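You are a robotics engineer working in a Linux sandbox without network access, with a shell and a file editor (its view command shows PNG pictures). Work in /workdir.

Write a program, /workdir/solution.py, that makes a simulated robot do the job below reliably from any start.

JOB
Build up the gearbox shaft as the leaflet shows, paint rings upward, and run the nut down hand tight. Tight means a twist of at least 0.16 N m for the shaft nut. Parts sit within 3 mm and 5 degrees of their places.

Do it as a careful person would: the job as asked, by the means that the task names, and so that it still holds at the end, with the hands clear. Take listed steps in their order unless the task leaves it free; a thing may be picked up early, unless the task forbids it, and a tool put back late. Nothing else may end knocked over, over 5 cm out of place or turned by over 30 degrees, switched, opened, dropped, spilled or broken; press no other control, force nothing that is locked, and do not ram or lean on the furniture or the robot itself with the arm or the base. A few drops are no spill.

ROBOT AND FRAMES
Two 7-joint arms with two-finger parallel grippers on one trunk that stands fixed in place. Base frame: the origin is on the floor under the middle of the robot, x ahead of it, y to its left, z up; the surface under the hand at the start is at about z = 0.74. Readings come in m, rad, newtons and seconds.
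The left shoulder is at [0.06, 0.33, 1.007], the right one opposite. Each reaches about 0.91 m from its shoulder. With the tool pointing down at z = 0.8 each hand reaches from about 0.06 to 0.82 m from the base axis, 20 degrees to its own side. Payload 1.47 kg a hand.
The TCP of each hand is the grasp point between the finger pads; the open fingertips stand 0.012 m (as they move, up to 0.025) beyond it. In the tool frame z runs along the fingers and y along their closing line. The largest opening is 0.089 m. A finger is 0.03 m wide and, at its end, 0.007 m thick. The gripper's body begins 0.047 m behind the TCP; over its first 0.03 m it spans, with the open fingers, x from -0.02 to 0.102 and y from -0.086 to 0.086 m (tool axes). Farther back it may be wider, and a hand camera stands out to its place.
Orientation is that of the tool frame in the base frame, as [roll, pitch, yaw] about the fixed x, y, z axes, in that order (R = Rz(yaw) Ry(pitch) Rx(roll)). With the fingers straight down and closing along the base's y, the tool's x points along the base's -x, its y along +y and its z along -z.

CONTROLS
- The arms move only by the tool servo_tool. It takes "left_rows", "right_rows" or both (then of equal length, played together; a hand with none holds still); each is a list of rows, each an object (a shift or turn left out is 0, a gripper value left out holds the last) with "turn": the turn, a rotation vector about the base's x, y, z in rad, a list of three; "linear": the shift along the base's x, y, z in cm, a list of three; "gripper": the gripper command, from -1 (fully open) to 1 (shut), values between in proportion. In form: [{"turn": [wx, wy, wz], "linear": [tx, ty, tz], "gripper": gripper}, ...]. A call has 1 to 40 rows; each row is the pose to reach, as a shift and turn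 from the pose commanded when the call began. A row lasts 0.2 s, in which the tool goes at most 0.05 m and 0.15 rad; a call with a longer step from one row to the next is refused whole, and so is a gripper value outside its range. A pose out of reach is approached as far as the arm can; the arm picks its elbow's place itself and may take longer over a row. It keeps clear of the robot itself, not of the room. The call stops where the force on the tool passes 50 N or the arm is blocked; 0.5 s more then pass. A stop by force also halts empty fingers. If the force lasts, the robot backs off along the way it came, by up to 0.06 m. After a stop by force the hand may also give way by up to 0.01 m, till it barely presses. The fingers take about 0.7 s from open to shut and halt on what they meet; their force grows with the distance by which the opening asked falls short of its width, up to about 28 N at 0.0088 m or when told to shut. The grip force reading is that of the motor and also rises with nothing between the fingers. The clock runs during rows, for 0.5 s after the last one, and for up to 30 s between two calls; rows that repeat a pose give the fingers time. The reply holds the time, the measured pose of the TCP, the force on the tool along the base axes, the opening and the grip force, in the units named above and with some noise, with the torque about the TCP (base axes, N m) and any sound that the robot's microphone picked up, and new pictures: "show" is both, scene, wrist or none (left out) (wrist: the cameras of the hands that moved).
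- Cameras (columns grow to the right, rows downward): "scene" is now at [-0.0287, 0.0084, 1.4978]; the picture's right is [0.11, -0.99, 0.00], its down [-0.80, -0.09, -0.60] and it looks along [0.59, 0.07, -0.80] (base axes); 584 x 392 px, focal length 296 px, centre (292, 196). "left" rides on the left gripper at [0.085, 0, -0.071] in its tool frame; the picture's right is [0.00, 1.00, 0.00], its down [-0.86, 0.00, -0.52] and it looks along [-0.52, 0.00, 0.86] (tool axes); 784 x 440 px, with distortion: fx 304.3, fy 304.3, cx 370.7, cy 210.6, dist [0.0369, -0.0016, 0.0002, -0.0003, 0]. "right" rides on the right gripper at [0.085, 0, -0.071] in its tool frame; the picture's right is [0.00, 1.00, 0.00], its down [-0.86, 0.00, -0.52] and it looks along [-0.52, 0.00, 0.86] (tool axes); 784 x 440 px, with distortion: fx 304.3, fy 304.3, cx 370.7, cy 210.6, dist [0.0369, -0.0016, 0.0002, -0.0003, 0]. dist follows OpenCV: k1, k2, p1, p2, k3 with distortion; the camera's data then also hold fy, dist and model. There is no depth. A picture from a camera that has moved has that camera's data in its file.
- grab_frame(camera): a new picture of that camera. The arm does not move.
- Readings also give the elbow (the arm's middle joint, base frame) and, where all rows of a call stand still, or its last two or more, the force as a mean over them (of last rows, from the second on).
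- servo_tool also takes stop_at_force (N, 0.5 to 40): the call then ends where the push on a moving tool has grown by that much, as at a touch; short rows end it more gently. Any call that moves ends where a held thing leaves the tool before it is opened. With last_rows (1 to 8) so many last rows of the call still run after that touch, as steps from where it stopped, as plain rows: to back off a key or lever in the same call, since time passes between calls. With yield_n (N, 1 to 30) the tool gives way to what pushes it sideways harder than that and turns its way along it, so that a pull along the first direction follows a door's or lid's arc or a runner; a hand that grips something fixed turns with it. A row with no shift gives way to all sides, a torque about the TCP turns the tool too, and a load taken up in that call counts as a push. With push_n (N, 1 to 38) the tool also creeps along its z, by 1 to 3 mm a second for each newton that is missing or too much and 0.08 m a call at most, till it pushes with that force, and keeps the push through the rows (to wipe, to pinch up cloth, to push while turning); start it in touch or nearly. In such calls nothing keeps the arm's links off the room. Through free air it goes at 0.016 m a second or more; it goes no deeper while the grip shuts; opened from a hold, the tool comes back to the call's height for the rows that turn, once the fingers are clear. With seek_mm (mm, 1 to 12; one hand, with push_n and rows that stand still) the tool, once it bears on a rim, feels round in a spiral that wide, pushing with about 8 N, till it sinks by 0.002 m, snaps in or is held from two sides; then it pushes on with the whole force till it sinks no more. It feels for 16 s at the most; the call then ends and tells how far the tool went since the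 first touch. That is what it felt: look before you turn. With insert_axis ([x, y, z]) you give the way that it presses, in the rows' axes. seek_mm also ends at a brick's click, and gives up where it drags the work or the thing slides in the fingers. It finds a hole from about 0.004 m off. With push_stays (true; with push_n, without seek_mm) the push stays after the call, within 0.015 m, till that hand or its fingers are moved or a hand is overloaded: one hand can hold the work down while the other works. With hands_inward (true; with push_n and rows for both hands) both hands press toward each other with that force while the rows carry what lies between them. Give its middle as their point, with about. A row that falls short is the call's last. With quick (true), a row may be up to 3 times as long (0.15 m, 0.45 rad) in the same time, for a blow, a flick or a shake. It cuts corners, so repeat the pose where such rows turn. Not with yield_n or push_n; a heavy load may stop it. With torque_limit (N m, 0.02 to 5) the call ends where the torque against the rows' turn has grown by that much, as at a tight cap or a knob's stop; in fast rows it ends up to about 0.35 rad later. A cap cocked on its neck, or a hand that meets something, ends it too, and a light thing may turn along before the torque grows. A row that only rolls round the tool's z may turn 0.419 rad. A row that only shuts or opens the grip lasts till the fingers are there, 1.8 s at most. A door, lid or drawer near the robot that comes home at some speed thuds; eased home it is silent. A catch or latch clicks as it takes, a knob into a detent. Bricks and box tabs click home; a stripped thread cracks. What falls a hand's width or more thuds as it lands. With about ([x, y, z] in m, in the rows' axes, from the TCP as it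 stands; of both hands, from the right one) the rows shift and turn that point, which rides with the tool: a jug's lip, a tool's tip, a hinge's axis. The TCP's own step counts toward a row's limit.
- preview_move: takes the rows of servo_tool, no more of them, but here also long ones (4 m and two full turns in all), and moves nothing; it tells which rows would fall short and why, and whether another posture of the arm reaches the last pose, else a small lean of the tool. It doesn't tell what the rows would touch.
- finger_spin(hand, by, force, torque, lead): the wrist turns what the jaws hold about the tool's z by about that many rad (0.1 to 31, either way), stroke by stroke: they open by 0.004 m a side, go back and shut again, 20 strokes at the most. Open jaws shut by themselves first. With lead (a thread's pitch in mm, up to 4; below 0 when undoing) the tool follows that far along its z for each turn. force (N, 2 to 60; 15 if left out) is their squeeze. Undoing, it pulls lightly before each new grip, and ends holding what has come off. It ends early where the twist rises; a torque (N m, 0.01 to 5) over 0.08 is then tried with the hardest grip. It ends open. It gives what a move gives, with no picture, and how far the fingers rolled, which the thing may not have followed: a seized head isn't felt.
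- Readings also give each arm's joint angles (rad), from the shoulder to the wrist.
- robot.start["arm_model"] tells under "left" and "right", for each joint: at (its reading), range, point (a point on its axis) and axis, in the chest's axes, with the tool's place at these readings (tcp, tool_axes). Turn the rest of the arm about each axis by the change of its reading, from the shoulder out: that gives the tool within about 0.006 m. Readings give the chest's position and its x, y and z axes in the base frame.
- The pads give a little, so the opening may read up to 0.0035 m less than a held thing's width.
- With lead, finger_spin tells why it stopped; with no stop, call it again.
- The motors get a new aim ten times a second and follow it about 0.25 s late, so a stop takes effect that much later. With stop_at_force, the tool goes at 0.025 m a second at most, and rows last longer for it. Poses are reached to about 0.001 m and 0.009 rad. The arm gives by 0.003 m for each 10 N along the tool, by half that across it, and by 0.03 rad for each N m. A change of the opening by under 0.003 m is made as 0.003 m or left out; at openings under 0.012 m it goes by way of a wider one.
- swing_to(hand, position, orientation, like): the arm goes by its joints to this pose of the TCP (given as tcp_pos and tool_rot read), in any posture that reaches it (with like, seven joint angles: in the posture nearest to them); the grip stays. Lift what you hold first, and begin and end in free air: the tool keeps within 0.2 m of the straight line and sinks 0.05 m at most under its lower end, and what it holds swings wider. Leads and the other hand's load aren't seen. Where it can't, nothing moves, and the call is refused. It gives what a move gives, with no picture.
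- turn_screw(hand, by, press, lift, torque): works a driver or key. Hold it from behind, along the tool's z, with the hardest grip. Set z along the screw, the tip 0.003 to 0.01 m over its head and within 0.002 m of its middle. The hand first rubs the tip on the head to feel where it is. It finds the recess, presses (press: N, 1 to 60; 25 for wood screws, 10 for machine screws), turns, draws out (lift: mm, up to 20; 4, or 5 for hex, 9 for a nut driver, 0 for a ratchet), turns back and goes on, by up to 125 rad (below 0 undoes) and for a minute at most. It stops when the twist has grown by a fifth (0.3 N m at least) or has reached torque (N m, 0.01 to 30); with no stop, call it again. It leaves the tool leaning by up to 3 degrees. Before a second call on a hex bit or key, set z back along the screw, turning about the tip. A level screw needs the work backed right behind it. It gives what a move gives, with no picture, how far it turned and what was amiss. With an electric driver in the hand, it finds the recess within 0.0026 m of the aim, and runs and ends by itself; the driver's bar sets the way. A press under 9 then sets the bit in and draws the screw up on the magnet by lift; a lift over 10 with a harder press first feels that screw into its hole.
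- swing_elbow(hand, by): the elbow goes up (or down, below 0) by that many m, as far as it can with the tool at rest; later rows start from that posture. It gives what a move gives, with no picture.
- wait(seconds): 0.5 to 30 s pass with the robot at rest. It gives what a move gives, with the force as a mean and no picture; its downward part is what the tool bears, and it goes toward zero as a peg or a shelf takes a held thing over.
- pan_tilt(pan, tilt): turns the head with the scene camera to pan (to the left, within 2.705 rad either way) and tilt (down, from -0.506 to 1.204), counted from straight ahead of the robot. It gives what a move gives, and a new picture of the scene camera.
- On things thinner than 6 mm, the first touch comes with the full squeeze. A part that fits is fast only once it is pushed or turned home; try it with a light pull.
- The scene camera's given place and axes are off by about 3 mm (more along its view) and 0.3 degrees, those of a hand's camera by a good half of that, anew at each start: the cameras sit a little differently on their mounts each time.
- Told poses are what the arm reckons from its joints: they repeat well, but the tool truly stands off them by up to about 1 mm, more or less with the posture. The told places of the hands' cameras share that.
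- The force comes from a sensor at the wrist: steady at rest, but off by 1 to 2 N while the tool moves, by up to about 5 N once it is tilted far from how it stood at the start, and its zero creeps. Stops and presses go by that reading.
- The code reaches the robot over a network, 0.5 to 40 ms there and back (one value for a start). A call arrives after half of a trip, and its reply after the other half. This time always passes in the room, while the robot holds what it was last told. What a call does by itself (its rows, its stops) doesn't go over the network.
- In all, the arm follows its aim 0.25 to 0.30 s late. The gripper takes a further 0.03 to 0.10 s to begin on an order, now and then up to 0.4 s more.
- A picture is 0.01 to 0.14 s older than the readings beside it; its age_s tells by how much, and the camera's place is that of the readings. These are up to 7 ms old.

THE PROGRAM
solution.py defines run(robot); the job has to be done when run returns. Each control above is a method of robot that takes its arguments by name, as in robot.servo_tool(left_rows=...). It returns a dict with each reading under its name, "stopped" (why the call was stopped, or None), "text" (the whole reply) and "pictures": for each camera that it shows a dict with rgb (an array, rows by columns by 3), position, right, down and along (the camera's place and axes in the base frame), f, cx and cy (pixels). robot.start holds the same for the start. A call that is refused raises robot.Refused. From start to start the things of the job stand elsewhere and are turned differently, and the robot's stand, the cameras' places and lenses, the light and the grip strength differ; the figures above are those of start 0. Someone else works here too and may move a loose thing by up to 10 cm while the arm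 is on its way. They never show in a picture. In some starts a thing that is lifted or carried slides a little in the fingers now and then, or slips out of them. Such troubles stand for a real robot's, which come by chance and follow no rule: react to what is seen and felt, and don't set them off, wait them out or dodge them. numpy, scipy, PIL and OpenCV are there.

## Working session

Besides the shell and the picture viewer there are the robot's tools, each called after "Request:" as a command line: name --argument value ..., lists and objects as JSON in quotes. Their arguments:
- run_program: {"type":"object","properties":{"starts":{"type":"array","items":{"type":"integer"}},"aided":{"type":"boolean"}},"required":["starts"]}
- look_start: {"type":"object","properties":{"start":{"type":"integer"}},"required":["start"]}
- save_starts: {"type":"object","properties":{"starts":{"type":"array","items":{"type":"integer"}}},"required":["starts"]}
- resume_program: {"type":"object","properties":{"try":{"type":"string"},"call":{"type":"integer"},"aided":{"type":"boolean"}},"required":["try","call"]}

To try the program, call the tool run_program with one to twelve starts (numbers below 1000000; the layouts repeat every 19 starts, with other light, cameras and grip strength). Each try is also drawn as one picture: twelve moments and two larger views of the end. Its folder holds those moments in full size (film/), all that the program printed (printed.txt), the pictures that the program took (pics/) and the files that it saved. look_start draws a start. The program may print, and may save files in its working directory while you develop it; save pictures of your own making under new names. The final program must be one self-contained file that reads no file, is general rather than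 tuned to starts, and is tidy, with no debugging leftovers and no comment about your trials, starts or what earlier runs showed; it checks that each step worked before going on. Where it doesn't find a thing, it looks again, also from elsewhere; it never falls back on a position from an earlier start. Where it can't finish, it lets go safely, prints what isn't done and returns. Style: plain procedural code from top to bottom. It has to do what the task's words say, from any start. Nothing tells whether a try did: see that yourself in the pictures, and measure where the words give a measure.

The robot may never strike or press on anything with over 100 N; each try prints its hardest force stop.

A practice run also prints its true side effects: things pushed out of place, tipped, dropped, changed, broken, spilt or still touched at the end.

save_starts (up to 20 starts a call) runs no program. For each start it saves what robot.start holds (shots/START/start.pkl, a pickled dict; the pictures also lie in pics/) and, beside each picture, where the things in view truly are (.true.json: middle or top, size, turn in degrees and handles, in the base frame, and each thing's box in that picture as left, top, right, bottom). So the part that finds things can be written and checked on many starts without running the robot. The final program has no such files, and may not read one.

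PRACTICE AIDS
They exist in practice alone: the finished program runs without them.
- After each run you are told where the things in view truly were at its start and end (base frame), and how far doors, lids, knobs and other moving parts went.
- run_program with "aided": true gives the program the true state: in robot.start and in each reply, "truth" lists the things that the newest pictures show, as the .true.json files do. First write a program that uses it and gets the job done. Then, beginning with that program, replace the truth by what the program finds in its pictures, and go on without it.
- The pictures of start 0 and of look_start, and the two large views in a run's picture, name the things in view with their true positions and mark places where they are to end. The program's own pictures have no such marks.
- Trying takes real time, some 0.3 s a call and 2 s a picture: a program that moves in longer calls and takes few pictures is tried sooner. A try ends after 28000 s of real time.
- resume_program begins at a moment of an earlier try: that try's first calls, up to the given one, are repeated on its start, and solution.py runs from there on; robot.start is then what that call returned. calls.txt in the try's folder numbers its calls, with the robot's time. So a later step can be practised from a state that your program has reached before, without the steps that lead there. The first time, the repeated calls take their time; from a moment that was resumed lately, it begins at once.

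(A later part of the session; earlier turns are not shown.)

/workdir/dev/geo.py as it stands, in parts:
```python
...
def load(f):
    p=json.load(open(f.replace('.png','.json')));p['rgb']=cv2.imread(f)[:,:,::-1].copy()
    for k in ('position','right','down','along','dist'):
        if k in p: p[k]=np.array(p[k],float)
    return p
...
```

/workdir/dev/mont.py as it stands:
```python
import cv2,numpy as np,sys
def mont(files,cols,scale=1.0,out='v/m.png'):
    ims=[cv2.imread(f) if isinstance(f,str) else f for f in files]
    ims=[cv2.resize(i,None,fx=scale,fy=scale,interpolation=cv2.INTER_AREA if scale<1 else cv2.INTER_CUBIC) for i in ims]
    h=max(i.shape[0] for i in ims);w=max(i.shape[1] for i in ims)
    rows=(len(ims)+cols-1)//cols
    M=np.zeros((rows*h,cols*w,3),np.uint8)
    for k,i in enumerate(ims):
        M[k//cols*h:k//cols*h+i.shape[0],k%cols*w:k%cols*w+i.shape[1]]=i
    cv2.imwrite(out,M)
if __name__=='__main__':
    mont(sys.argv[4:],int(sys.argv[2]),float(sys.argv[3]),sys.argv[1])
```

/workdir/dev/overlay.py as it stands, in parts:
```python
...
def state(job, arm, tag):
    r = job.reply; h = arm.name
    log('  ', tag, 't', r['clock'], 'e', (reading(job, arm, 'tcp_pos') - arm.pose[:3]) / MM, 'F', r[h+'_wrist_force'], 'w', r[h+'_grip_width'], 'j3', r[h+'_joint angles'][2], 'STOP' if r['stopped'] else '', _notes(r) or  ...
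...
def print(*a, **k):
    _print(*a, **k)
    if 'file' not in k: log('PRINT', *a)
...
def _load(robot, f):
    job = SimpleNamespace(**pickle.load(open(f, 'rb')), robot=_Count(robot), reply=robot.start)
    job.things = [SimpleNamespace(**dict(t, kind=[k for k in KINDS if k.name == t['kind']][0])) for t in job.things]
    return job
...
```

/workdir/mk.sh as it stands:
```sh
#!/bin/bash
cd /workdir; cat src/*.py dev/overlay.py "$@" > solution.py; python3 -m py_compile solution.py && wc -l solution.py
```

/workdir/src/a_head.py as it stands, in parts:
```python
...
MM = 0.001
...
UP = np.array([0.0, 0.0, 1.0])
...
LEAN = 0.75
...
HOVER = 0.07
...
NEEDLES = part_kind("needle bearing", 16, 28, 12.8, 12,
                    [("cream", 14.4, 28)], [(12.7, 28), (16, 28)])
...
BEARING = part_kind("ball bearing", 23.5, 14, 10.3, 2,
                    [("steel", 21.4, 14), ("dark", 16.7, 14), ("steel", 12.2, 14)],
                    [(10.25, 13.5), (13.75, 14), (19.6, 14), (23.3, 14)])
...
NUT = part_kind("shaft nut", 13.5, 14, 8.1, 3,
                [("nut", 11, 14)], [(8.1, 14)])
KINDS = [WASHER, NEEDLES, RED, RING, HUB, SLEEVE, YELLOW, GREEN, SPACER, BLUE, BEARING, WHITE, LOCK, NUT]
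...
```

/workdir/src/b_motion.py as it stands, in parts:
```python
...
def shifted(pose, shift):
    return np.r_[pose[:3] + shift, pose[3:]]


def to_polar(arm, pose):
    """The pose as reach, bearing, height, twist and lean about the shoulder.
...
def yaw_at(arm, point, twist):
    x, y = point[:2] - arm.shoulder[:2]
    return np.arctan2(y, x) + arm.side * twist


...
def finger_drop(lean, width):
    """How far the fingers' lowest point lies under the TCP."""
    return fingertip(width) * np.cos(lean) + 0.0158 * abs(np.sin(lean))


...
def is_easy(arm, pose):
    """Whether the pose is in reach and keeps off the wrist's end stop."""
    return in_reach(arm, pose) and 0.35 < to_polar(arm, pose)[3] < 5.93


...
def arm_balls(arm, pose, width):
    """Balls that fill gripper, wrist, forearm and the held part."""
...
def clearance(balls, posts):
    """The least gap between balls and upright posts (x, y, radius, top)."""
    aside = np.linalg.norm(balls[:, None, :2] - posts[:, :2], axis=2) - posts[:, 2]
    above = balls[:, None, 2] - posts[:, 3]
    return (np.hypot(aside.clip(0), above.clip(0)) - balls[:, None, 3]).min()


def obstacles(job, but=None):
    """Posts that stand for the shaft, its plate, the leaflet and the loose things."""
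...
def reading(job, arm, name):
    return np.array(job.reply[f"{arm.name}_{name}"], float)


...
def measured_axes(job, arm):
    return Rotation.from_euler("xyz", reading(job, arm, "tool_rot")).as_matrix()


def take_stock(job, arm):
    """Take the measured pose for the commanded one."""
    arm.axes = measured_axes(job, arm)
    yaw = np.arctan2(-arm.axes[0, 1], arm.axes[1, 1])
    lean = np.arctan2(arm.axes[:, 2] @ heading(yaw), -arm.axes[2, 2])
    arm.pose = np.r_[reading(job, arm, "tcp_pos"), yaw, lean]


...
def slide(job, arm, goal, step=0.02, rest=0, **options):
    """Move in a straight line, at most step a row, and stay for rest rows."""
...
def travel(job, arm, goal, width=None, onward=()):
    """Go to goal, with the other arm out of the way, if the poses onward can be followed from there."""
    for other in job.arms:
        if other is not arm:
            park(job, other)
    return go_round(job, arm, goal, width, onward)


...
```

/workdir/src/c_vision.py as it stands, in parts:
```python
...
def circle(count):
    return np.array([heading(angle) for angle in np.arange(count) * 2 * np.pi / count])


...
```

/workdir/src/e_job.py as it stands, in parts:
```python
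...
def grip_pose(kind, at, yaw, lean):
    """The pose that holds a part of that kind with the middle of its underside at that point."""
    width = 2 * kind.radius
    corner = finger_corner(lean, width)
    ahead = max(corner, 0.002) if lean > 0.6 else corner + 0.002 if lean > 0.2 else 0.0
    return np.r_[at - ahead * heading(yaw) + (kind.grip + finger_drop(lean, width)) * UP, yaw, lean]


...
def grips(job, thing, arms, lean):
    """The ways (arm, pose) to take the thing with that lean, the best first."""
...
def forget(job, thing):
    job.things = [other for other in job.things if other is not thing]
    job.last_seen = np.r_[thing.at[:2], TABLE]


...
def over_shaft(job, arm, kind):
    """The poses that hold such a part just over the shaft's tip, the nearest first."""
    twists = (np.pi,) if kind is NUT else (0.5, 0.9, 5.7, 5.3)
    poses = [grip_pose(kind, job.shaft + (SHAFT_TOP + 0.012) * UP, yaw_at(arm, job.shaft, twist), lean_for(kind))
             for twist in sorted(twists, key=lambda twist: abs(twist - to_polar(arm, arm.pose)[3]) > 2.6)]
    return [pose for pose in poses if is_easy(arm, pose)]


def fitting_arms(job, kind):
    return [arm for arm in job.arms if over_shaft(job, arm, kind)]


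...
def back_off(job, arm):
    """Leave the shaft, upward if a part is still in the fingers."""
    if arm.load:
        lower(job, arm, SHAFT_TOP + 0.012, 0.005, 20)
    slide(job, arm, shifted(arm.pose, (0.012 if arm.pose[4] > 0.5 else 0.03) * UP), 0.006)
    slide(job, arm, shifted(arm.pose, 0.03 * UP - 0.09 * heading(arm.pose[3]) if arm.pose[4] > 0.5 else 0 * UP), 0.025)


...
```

```bash
cd /workdir && for s in 2 8 18 12 5 6 9 13; do echo == $s; awk '/STEP ball/{p=1} /STEP white/{p=0} p' runs/020_start$s/log.txt | grep "PRESS\|SLIP\|lower 199" | sed 's/stopped in row//; s/the commanded pose is now the measured one//; s/  */ /g' | cut -c1-190; done; grep -H -B1 "SLIP" runs/020_*/log.txt | grep -v "^--" | cut -c10-100
```

```text
== 2
SLIP ball bearing [-70.22 121.1 163.97] 971.3 ng left the tool; 
 lower 199: 205.6 t 1008.7 e [0. 0. 0.] F [-3.1, 2.3, 6.7] w 0.0456 j3 -0.569 
 PRESS 204.9 t 1014.8 e [-0.08 -0.82 0. ] F [0.1, -0.6, 0.5] w 0.0333 j3 -0.552 STOP 
 PRESS 200.7 t 1022.6 e [0. 0. 0.] F [-5.5, 2.9, 35.7] w 0.0312 j3 -0.571 
 PRESS 200.5 t 1026.0 e [0. 0. 0.] F [-1.9, 0.2, 3.3] w 0.0301 j3 -0.571 STOP ['stops so far: 1, the hardest at 51 N', ' 15 (left hand): the force on the tool passed its limit at 51 N (the r
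 PRESS 199.9 t 1033.6 e [0. 0. 0.] F [-0.9, 0.4, 1.5] w 0.0296 j3 -0.557 STOP ['stops so far: 1, the hardest at 51 N']
 PRESS 196.4 t 1041.8 e [0. 0. 0.] F [3.1, 0.0, 30.1] w 0.0384 j3 -0.536 ['stops so far: 1, the hardest at 51 N']
== 8
 lower 199: 204.3 t 944.6 e [0. 0. 0.] F [0.6, 2.7, 5.6] w 0.0461 j3 -0.293 
 PRESS 203.1 t 951.0 e [ 0.52 -0.32 0. ] F [1.7, 2.8, 1.5] w 0.0331 j3 -0.264 STOP 
 PRESS 198.2 t 958.5 e [0. 0. 0.] F [1.3, 4.9, 29.2] w 0.0337 j3 -0.293 
 PRESS 197.5 t 963.9 e [0. 0. 0.] F [0.8, 2.7, 2.8] w 0.0301 j3 -0.298 STOP ['stops so far: 1, the hardest at 51 N', ' 25 (left hand): the force on the tool passed its limit at 51 N (the rea
 PRESS 197.0 t 970.5 e [0. 0. 0.] F [5.3, 1.1, 27.8] w 0.0337 j3 -0.272 ['stops so far: 1, the hardest at 51 N']
 PRESS 196.4 t 976.0 e [0. 0. 0.] F [1.0, 1.7, 2.3] w 0.0292 j3 -0.279 STOP ['stops so far: 2, the hardest at 51 N', ' 26 (left hand): the force on the tool passed its limit at 51 N (the rea
== 18
 lower 199: 204.1 t 897.0 e [0. 0. 0.] F [-0.4, 0.8, 5.3] w 0.0465 j3 0.314 
 PRESS 203.3 t 903.1 e [ 0.11 -0.61 0. ] F [-0.4, -0.2, 0.5] w 0.0329 j3 0.325 STOP 
 PRESS 197.4 t 911.3 e [0. 0. 0.] F [3.2, -0.1, 29.2] w 0.0307 j3 0.304 
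 PRESS 196.9 t 915.9 e [0. 0. 0.] F [-0.9, 0.4, 1.7] w 0.0291 j3 0.305 STOP ['stops so far: 1, the hardest at 51 N', ' 21 (left hand): the force on the tool passed its limit at 51 N (the rea
 PRESS 196.2 t 922.2 e [0. 0. 0.] F [4.3, -0.5, 29.4] w 0.0341 j3 0.302 ['stops so far: 1, the hardest at 51 N']
 PRESS 196.1 t 926.9 e [0. 0. 0.] F [-0.8, -0.2, 1.6] w 0.0295 j3 0.304 STOP ['stops so far: 2, the hardest at 51 N', ' 21 (left hand): the force on the tool passed its limit at 51 N (the re
== 12
 lower 199: 203.8 t 906.9 e [0. 0. 0.] F [-1.7, 0.5, 5.0] w 0.0467 j3 -0.141 
 PRESS 203.0 t 913.1 e [-0.54 -0.51 0. ] F [0.2, -0.7, 0.4] w 0.0333 j3 -0.127 STOP 
 PRESS 198.4 t 921.0 e [0. 0. 0.] F [-0.8, 1.5, 29.3] w 0.0304 j3 -0.147 
 PRESS 196.9 t 926.1 e [0. 0. 0.] F [-0.3, -0.5, 1.0] w 0.0285 j3 -0.143 STOP ['stops so far: 1, the hardest at 51 N', ' 23 (left hand): the force on the tool passed its limit at 51 N (the r
 PRESS 196.1 t 932.5 e [0. 0. 0.] F [1.8, 0.0, 25.9] w 0.0333 j3 -0.133 ['stops so far: 1, the hardest at 51 N']
 PRESS 175.6 t 938.7 e [0. 0. 0.] F [2.7, 0.3, 31.7] w 0.0294 j3 -0.129 ['stops so far: 1, the hardest at 51 N']
== 5
SLIP ball bearing [-79.69 264.55 58.18] 910.7 ng left the tool; 
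 lower 199: 203.3 t 951.5 e [0. 0. 0.] F [-0.5, 3.1, 3.7] w 0.0469 j3 -0.031 
 PRESS 200.9 t 958.5 e [-0.22 0.26 0. ] F [0.8, 1.8, -0.5] w 0.0333 j3 -0.005 STOP 
 PRESS 185.7 t 965.5 e [0. 0. 0.] F [-0.8, 2.9, 15.0] w 0.032 j3 -0.035 
 PRESS 175.1 t 969.5 e [0. 0. 0.] F [-0.9, 1.9, 19.1] w 0.032 j3 -0.033 
== 6
 lower 199: 203.9 t 927.3 e [0. 0. 0.] F [0.9, 0.6, 3.9] w 0.0462 j3 -0.129 
 PRESS 203.4 t 933.5 e [-0.58 0.55 0. ] F [0.9, -0.2, 0.1] w 0.0326 j3 -0.112 STOP 
 PRESS 192.6 t 941.6 e [0. 0. 0.] F [0.4, 1.6, 25.3] w 0.0343 j3 -0.14 
 PRESS 183.7 t 944.1 e [0. 0. 0.] F [1.2, -0.9, 0.8] w 0.0323 j3 -0.133 STOP [' 8 (left hand): the held thing left the tool; ']
 PRESS 183.3 t 947.8 e [0. 0. 0.] F [3.4, -1.2, 14.5] w 0.0323 j3 -0.126 
 PRESS 176.1 t 951.4 e [0. 0. 0.] F [8.7, -3.0, 20.6] w 0.0326 j3 -0.134 
== 9
 lower 199: 203.5 t 995.2 e [0. 0. 0.] F [-0.2, -0.2, 3.4] w 0.0467 j3 -0.295 
 PRESS 203.0 t 1001.2 e [ 0.01 -0.52 0. ] F [0.0, -0.6, -1.0] w 0.0332 j3 -0.279 STOP 
 PRESS 182.5 t 1009.1 e [0. 0. 0.] F [0.8, -0.5, 14.1] w 0.0332 j3 -0.291 
 PRESS 175.5 t 1012.4 e [0. 0. 0.] F [1.3, -0.7, 19.9] w 0.0332 j3 -0.284 
== 13
 lower 199: 203.2 t 904.1 e [0. 0. 0.] F [-2.0, 2.0, 6.7] w 0.0455 j3 -0.442 
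 PRESS 202.2 t 910.7 e [0.35 0.37 0. ] F [-0.3, 0.5, 0.2] w 0.0333 j3 -0.431 STOP 
 PRESS 182.5 t 918.1 e [0. 0. 0.] F [-0.2, 1.7, 16.5] w 0.03 j3 -0.426 
 PRESS 175.6 t 921.4 e [0. 0. 0.] F [-0.3, 0.6, 24.4] w 0.03 j3 -0.424 
start10/log.txt-   gripped t 165.8 e [ 0.31 -0.83  0.42] F [-0.1, -0.1, -0.1] w 0.0313 j3 -
start10/log.txt:SLIP needle bearing [-25.56 189.15 243.21] 170.3 ng left the tool; the comm
start11/log.txt-   gripped t 159.2 e [ 0.83  0.02 -0.28] F [0.0, -0.1, -0.2] w 0.0311 j3 -0
start11/log.txt:SLIP needle bearing [ 55.44 251.05 242.64] 163.4 ng left the tool; the comm
start2/log.txt-   gripped t 965.5 e [ 0.08  0.03 -0.03] F [-0.3, 0.3, 0.1] w 0.0451 j3 -0.3
start2/log.txt:SLIP ball bearing [-70.22 121.1  163.97] 971.3 ng left the tool; the command
start5/log.txt-   gripped t 459.7 e [-0.17 -1.    0.94] F [-0.3, 0.0, 0.2] w 0.0517 j3 -0.6
start5/log.txt:SLIP synchro ring [ -70.46 -299.7    64.05] 462.6 ng left the tool; the comm
start5/log.txt-   gripped t 906.9 e [-0.29  0.15  0.07] F [0.3, 2.0, 0.2] w 0.0469 j3 -0.03
start5/log.txt:SLIP ball bearing [-79.69 264.55  58.18] 910.7 ng left the tool; the command
```

```bash
cd /workdir && grep "STEP" runs/020_start10/log.txt | head -3; grep "STEP ball" runs/020_start{2,8,18}/log.txt; grep -n " 944.6 s\| 946\.\| 947\." runs/020_start8/calls.txt; grep -n " 897.0 s\| 89[89]\." runs/020_start18/calls.txt;  grep -n " 1008.7 s\| 101[01]\." runs/020_start2/calls.txt; cat >> dev/lib.py <<'EOF'
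def log(*a): pass
def loadjob(f):
    job = SimpleNamespace(**pickle.load(open(f, 'rb')))
    job.things = [SimpleNamespace(**dict(t, kind=[k for k in KINDS if k.name == t['kind']][0])) for t in job.things]
    return job
EOF
cat > dev/t.py <<'EOF'
exec(open('/workdir/dev/lib.py').read())
f=sorted(glob.glob('runs/020_start10/job*.pkl'),key=lambda f:int(re.findall(r'job(\d+)',f)[0]))[1]
job=loadjob(f);arm=job.arms[0]
th=min(job.things,key=lambda t:np.linalg.norm(t.at[:2]-[.49,.418]));_,pose=grips(job,th,[arm],LEAN)[0];forget(job,th);arm.load=NEEDLES;arm.pose=shifted(pose,HOVER*UP)
posts=obstacles(job)
spots = [spot for spot in job.shaft + 0.14 * circle(18) if clearance(np.array([[*spot, 0.02]]), posts) > 0.015]
spots.sort(key=lambda spot: np.linalg.norm(spot - arm.pose[:3]))
goal=over_shaft(job,arm,NEEDLES)[0]
for spot in spots:
    pose = grip_pose(arm.load, spot + 0.05 * UP, *goal[3:])
    print(spot-job.shaft,is_easy(arm,pose),to_polar(arm,pose),clearance(arm_balls(arm,pose,.031),posts))
EOF
python3 dev/t.py
```

```text
STEP thrust washer 46.0 t 77.9 real 95 call 61
STEP needle bearing 50.0 t 150.9 real 172 call 97
STEP red gear 50.0 t 225.8 real 244 call 136
runs/020_start2/log.txt:STEP ball bearing 176.0 t 952.2 real 983 call 502
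runs/020_start8/log.txt:STEP ball bearing 176.0 t 898.2 real 943 call 475
runs/020_start18/log.txt:STEP ball bearing 176.0 t 859.4 real 904 call 463
500:500 944.6 s servo_tool
501:501 946.4 s servo_tool
502:502 947.5 s servo_tool
487:487 897.0 s servo_tool
488:488 898.7 s servo_tool
489:489 899.9 s servo_tool
541:541 1008.7 s servo_tool
542:542 1010.5 s servo_tool
543:543 1011.6 s servo_tool
[-0.02  0.14  0.  ] False [ 0.5  -0.19  0.83  0.27  0.75] 0.04891291723910615
[-0.07  0.12  0.  ] False [ 0.46 -0.24  0.83  0.33  0.75] 0.05732148461368456
[0.02 0.14 0.  ] False [ 0.55 -0.17  0.83  0.26  0.75] 0.03137646500661974
[0.14 0.   0.  ] True [ 0.7  -0.34  0.83  0.42  0.75] -0.04448764791901602
```

```bash
cd /workdir && cat > dev/x2.py <<'EOF'
def run(robot):
    import glob
    t = robot.start['clock']
    f = min([(946.4, '020_start8/job475.pkl'), (898.7, '020_start18/job463.pkl'), (1010.5, '020_start2/job502.pkl')], key=lambda x: abs(x[0] - t))[1]
    job = _load(robot, '/workdir/runs/' + f)
    for arm in job.arms: take_stock(job, arm)
    arm = job.arms[0]
    back_off(job, arm)
    arm = fitting_arms(job, NUT)[0]
    W = 0.026
    on_top = np.r_[job.shaft + (BEARING.height + finger_drop(0, W)) * UP, yaw_at(arm, job.shaft, 0.5), 0]
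    log(travel(job, arm, shifted(on_top, 0.235 * UP), W), arm.name)
    for force in (6, 38, 38, 38, 38):
        slide(job, arm, shifted(on_top, 0.170 * UP), 0.002 if force < 10 else 0.001, 1, stop_at_force=force)
        height = reading(job, arm, "tcp_pos")[2] - on_top[2]
        state(job, arm, f"PRESS {height / MM:.1f} {(reading(job, arm, 'tcp_pos') - on_top[:3])[:2] / MM} T {reading(job, arm, 'torque')}")
        if height < 0.1772: break
EOF
./mk.sh dev/x2.py
```

```text
1212 solution.py
```

Request:
resume_program --try "020_start18" --call 488 --aided true

```text
start 18: the program ran to its end; ended at 929 s after 9 calls; force stops 0; side effects: gb bearing is still touched; picture: runs/021_start18/film.png
truly, at the start (base frame, m): thrust washer middle [0.477, 0.18, 0.754], turned -113.0 degrees; needle bearing middle [0.731, -0.105, 0.754], turned -175.0 degrees; red-ringed gear middle [0.702, 0.348, 0.754], turned 97.0 degrees; brass synchro ring middle [0.601, -0.449, 0.744], turned -139.0 degrees; synchro hub middle [0.736, 0.087, 0.746], turned 16.0 degrees; shift sleeve middle [0.699, -0.21, 0.752], turned -174.0 degrees; brass synchro ring middle [0.456, 0.392, 0.744], turned 22.0 degrees; needle bearing middle [0.432, -0.063, 0.754], turned -176.0 degrees; yellow-ringed gear middle [0.722, -0.331, 0.754], turned 160.0 degrees; thrust washer middle [0.492, -0.137, 0.754], turned -81.0 degrees; green-ringed gear middle [0.72, 0.201, 0.749], turned 153.0 degrees; spacer tube middle [0.529, -0.262, 0.748], turned -26.0 degrees; blue-ringed gear middle [0.423, 0.064, 0.749], turned 119.0 degrees; ball bearing middle [0.38, 0.237, 0.747], turned 89.0 degrees; white-ringed gear middle [0.519, 0.306, 0.749], turned -20.0 degrees; dark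 lock washer middle [0.447, -0.238, 0.754], turned -124.0 degrees
truly, at the end (base frame, m): thrust washer middle [0.585, 0.0, 0.86], turned -137.0 degrees; needle bearing middle [0.585, 0.0, 0.844], turned 161.0 degrees; red-ringed gear middle [0.584, 0.0, 0.804], turned 53.0 degrees; brass synchro ring middle [0.584, 0.0, 0.834], turned -85.0 degrees; synchro hub middle [0.585, 0.001, 0.824], turned 39.0 degrees; shift sleeve middle [0.585, 0.001, 0.822], turned -140.0 degrees; brass synchro ring middle [0.585, 0.0, 0.814], turned -31.0 degrees; needle bearing middle [0.584, 0.0, 0.804], turned -173.0 degrees; yellow-ringed gear middle [0.584, 0.0, 0.844], turned -156.0 degrees; thrust washer middle [0.585, 0.001, 0.788], turned -59.0 degrees; green-ringed gear middle [0.585, 0.0, 0.871], turned 119.0 degrees; spacer tube middle [0.585, 0.0, 0.889], turned 7.0 degrees; blue-ringed gear middle [0.585, 0.0, 0.906], turned 116.0 degrees; ball bearing middle [0.585, 0.0, 0.923], turned 65.0 degrees; white-ringed gear middle [0.519, 0.306, 0.749], turned -20.0 degrees; dark lock washer middle [0.447, -0.238, 0.754], turned -124.0 degrees
```

```bash
cd /workdir; cut -c1-230 runs/021_start18/log.txt
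```

```text
True left
   PRESS 204.0 [0.22 0.47] T [ 0.04 -0.11  0.01] t 908.1 e [0.22 0.47 0.  ] F [-0.7, 0.0, 0.9] w 0.0257 j3 0.332 STOP 
   PRESS 192.3 [ 0.72 -1.93] T [0.27 0.13 0.02] t 915.9 e [0. 0. 0.] F [-6.9, 3.7, 27.9] w 0.0236 j3 0.335  
   PRESS 189.4 [1.42 1.57] T [ 0.01 -0.07  0.02] t 920.1 e [0. 0. 0.] F [-0.8, 0.4, 1.4] w 0.0273 j3 0.339 STOP ['stopped in row 18 (left hand): the held thing left the tool; the commanded pose is now the measured one']
   PRESS 183.8 [ 2.12 -1.43] T [-0.04  0.07  0.  ] t 925.6 e [0. 0. 0.] F [-5.6, 4.7, 22.7] w 0.0236 j3 0.34  
   PRESS 176.2 [ 2.32 -0.73] T [ 0.16  0.09 -0.01] t 929.3 e [0. 0. 0.] F [-1.2, 2.3, 28.2] w 0.0239 j3 0.339  
```

```bash
cd /workdir && python3 - <<'EOF'
s=open('dev/x2.py').read()
s=s[:s.index("    for force in (6, 38")]+'''    slide(job, arm, shifted(on_top, 0.170 * UP), 0.002, 1, stop_at_force=5)
    for F in (14, 18, 22, 26, 30, 34, 38, 38, 38):
        job.reply = robot.servo_tool(**{arm.name + '_rows': [{}] * 12}, push_n=F, **OPT)
        height = reading(job, arm, "tcp_pos")[2] - on_top[2]
        state(job, arm, f"PRESS {F} {height / MM:.1f} {(reading(job, arm, 'tcp_pos') - on_top[:3])[:2] / MM} {measured_axes(job, arm)[:2, 2] / MM} T {reading(job, arm, 'torque')}")
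        if height < 0.1772: break
OPT = dict(yield_n=1.5)
'''
open('dev/x2.py','w').write(s.replace('W = 0.026','W = 0.030'))
EOF
./mk.sh dev/x2.py
```

```text
1214 solution.py
```

Request:
resume_program --try "020_start18" --call 488 --aided true

```text
start 18: the program ran to its end; ended at 923 s after 10 calls; force stops 0; side effects: gb bearing is still touched; picture: runs/022_start18/film.png
truly, at the start (base frame, m): thrust washer middle [0.477, 0.18, 0.754], turned -113.0 degrees; needle bearing middle [0.731, -0.105, 0.754], turned -175.0 degrees; red-ringed gear middle [0.702, 0.348, 0.754], turned 97.0 degrees; brass synchro ring middle [0.601, -0.449, 0.744], turned -139.0 degrees; synchro hub middle [0.736, 0.087, 0.746], turned 16.0 degrees; shift sleeve middle [0.699, -0.21, 0.752], turned -174.0 degrees; brass synchro ring middle [0.456, 0.392, 0.744], turned 22.0 degrees; needle bearing middle [0.432, -0.063, 0.754], turned -176.0 degrees; yellow-ringed gear middle [0.722, -0.331, 0.754], turned 160.0 degrees; thrust washer middle [0.492, -0.137, 0.754], turned -81.0 degrees; green-ringed gear middle [0.72, 0.201, 0.749], turned 153.0 degrees; spacer tube middle [0.529, -0.262, 0.748], turned -26.0 degrees; blue-ringed gear middle [0.423, 0.064, 0.749], turned 119.0 degrees; ball bearing middle [0.38, 0.237, 0.747], turned 89.0 degrees; white-ringed gear middle [0.519, 0.306, 0.749], turned -20.0 degrees; dark lock washer middle [0.447, -0.238, 0.754], turned -124.0 degrees
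truly, at the end (base frame, m): red-ringed gear middle [0.584, 0.0, 0.804], turned 53.0 degrees; shift sleeve middle [0.585, 0.0, 0.822], turned -140.0 degrees; yellow-ringed gear middle [0.584, 0.0, 0.844], turned -156.0 degrees; green-ringed gear middle [0.585, 0.0, 0.871], turned 119.0 degrees; spacer tube middle [0.585, 0.0, 0.889], turned 7.0 degrees; blue-ringed gear middle [0.585, 0.0, 0.906], turned 116.0 degrees; ball bearing middle [0.585, 0.0, 0.923], turned 66.0 degrees; white-ringed gear middle [0.519, 0.306, 0.749], turned -20.0 degrees; dark lock washer middle [0.447, -0.238, 0.754], turned -124.0 degrees; shaft nut middle [0.494, 0.103, 0.747], turned 166.0 degrees; washer rest middle [0.492, -0.138, 0.748], turned -81.0 degrees; washer rest middle [0.477, 0.18, 0.748], turned -113.0 degrees; leaflet middle [0.896, -0.024, 0.873], turned -94.0 degrees; washer rest middle [0.447, -0.238, 0.748], turned -124.0 degrees
```

```bash
cd /workdir && cut -c1-250 runs/022_start18/log.txt | tr -s ' '; sed -i 's/^OPT = .*/OPT = {}/' dev/x2.py; ./mk.sh dev/x2.py
```

```text
True left
 PRESS 14 201.7 [0.02 0.17] [ 6.88 -2.03] T [ 0.09 -0.02 0.01] t 911.0 e [ 0.02 0.17 -2.3 ] F [-2.0, 1.1, 14.0] w 0.0304 j3 0.335 
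 PRESS 18 199.8 [-0.18 0.17] [ 6.76 -4.03] T [ 0.03 -0.08 0.01] t 914.0 e [-0.18 0.17 -4.2 ] F [-0.8, 0.5, 16.8] w 0.0304 j3 0.335 
 PRESS 22 198.2 [-0.58 0.07] [11.63 -6.33] T [ 0.01 -0.08 0.04] t 916.9 e [-0.58 0.07 -5.8 ] F [0.2, 0.2, 21.4] w 0.0267 j3 0.337 
 PRESS 26 185.3 [-0.48 -0.13] [11.63 -6.33] T [ 0.02 -0.17 0.02] t 919.8 e [ -0.48 -0.13 -18.7 ] F [-0.8, -0.1, 21.9] w 0.0267 j3 0.337 
 PRESS 30 176.2 [-0.08 0.17] [ 4.77 -3.9 ] T [0.09 0.01 0.01] t 922.8 e [ -0.08 0.17 -27.8 ] F [-1.3, 0.6, 29.7] w 0.0273 j3 0.337 
1214 solution.py
```

Request:
resume_program --try "020_start18" --call 488 --aided true

```text
start 18: the program ran to its end; ended at 923 s after 10 calls; force stops 0; side effects: gb bearing is still touched; picture: runs/023_start18/film.png
truly, at the start (base frame, m): thrust washer middle [0.477, 0.18, 0.754], turned -113.0 degrees; needle bearing middle [0.731, -0.105, 0.754], turned -175.0 degrees; red-ringed gear middle [0.702, 0.348, 0.754], turned 97.0 degrees; brass synchro ring middle [0.601, -0.449, 0.744], turned -139.0 degrees; synchro hub middle [0.736, 0.087, 0.746], turned 16.0 degrees; shift sleeve middle [0.699, -0.21, 0.752], turned -174.0 degrees; brass synchro ring middle [0.456, 0.392, 0.744], turned 22.0 degrees; needle bearing middle [0.432, -0.063, 0.754], turned -176.0 degrees; yellow-ringed gear middle [0.722, -0.331, 0.754], turned 160.0 degrees; thrust washer middle [0.492, -0.137, 0.754], turned -81.0 degrees; green-ringed gear middle [0.72, 0.201, 0.749], turned 153.0 degrees; spacer tube middle [0.529, -0.262, 0.748], turned -26.0 degrees; blue-ringed gear middle [0.423, 0.064, 0.749], turned 119.0 degrees; ball bearing middle [0.38, 0.237, 0.747], turned 89.0 degrees; white-ringed gear middle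 [0.519, 0.306, 0.749], turned -20.0 degrees; dark lock washer middle [0.447, -0.238, 0.754], turned -124.0 degrees
truly, at the end (base frame, m): red-ringed gear middle [0.584, 0.0, 0.804], turned 53.0 degrees; shift sleeve middle [0.585, 0.0, 0.822], turned -140.0 degrees; yellow-ringed gear middle [0.584, 0.0, 0.844], turned -156.0 degrees; green-ringed gear middle [0.585, 0.0, 0.871], turned 119.0 degrees; spacer tube middle [0.585, 0.0, 0.889], turned 7.0 degrees; blue-ringed gear middle [0.585, 0.0, 0.906], turned 116.0 degrees; ball bearing middle [0.585, 0.0, 0.923], turned 66.0 degrees; white-ringed gear middle [0.519, 0.306, 0.749], turned -20.0 degrees; dark lock washer middle [0.447, -0.238, 0.754], turned -124.0 degrees; shaft nut middle [0.494, 0.103, 0.747], turned 166.0 degrees; washer rest middle [0.492, -0.138, 0.748], turned -81.0 degrees; washer rest middle [0.477, 0.18, 0.748], turned -113.0 degrees; leaflet middle [0.896, -0.024, 0.873], turned -94.0 degrees; washer rest middle [0.447, -0.238, 0.748], turned -124.0 degrees
```

```bash
cd /workdir && cut -c1-250 runs/023_start18/log.txt | tr -s ' '
```

```text
True left
 PRESS 14 201.7 [ 0.12 -0.03] [3.02 0.22] T [0.15 0.04 0.02] t 911.0 e [ 0.12 -0.03 -2.3 ] F [-3.5, 1.4, 13.4] w 0.0304 j3 0.333 
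 PRESS 18 199.8 [ 0.22 -1.53] [ 6.56 -7.03] T [0.11 0.03 0.02] t 914.5 e [ 0.22 -1.53 -4.2 ] F [-3.2, 1.0, 18.4] w 0.0264 j3 0.337 
 PRESS 22 199.7 [ 0.32 -1.73] [ 4.63 -5.9 ] T [0.12 0.12 0.02] t 917.4 e [ 0.32 -1.73 -4.3 ] F [-6.0, 2.8, 21.6] w 0.0273 j3 0.337 
 PRESS 26 195.4 [ 0.42 -1.93] [ 4.62 -5.91] T [0.16 0.16 0.01] t 920.4 e [ 0.42 -1.93 -8.6 ] F [-7.4, 3.8, 24.8] w 0.0276 j3 0.337 
 PRESS 30 176.5 [ 0.32 -2.03] [ 4.75 -3.92] T [0.2 0.15 0.02] t 923.3 e [ 0.32 -2.03 -27.5 ] F [-7.8, 3.9, 25.0] w 0.0276 j3 0.337 
```

```bash
cd /workdir && awk '/STEP needle bearing 90/{p=1} p' runs/020_start10/log.txt | grep -v unw | cut -c1-110 | tr -s ' '; F=$(ls runs/020_start10/pics/*.png | tail -42 | head -36 | awk 'NR%3==0'); echo $F | sed 's/runs.020_start10.pics.//g'; python3 dev/mont.py v/m.png 3 0.66 $F
```

```text
STEP needle bearing 90.0 t 591.8 real 598 call 331
hover left [0.47 0.27 0.78 0.78 0.75] [-0.8 -3.8] 0.45
PRINT the needle bearing may have moved
hover left [0.47 0.27 0.78 0.78 0.75] [0.3 0.5] 0.39
 gripped t 620.7 e [ 0.15 0.62 -0.58] F [0.0, 0.3, 0.1] w 0.0279 j3 -0.037 
PRINT the fingers missed the needle bearing
PRINT the needle bearing is not where it was
PRINT the needle bearing is not where it was
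PRINT the needle bearing is not where it was
hover left [0.45 0.23 0.78 0.65 0.75] [ 0.65 -1.6 ] 0.51
 gripped t 667.1 e [-0.13 0.89 0.02] F [-0.2, 0.0, 0.1] w 0.0279 j3 -0.175 
PRINT the fingers missed the needle bearing
hover left [0.45 0.23 0.78 0.64 0.75] [ 1.6 -3.05] 0.39
PRINT the needle bearing may have moved
hover left [0.45 0.23 0.78 0.64 0.75] [ 2.1 -3.05] 0.45
 gripped t 686.5 e [-0.12 0.37 0.12] F [-0.1, 0.0, 0.4] w 0.0279 j3 -0.223 
PRINT the fingers missed the needle bearing
PRINT the needle bearing is not where it was
hover left [0.47 0.27 0.78 0.78 0.75] [3.05 0. ] 0.31
PRINT the needle bearing may have moved
PRINT the needle bearing could not be fitted; not fitted: needle bearing, yellow gear, thrust washer, green ge
311_right.png 320_right.png 330_right.png 342_left.png 356_left.png 383_left.png 395_left.png 410_left.png 419_left.png 428_left.png 437_left.png 452_left.png
```

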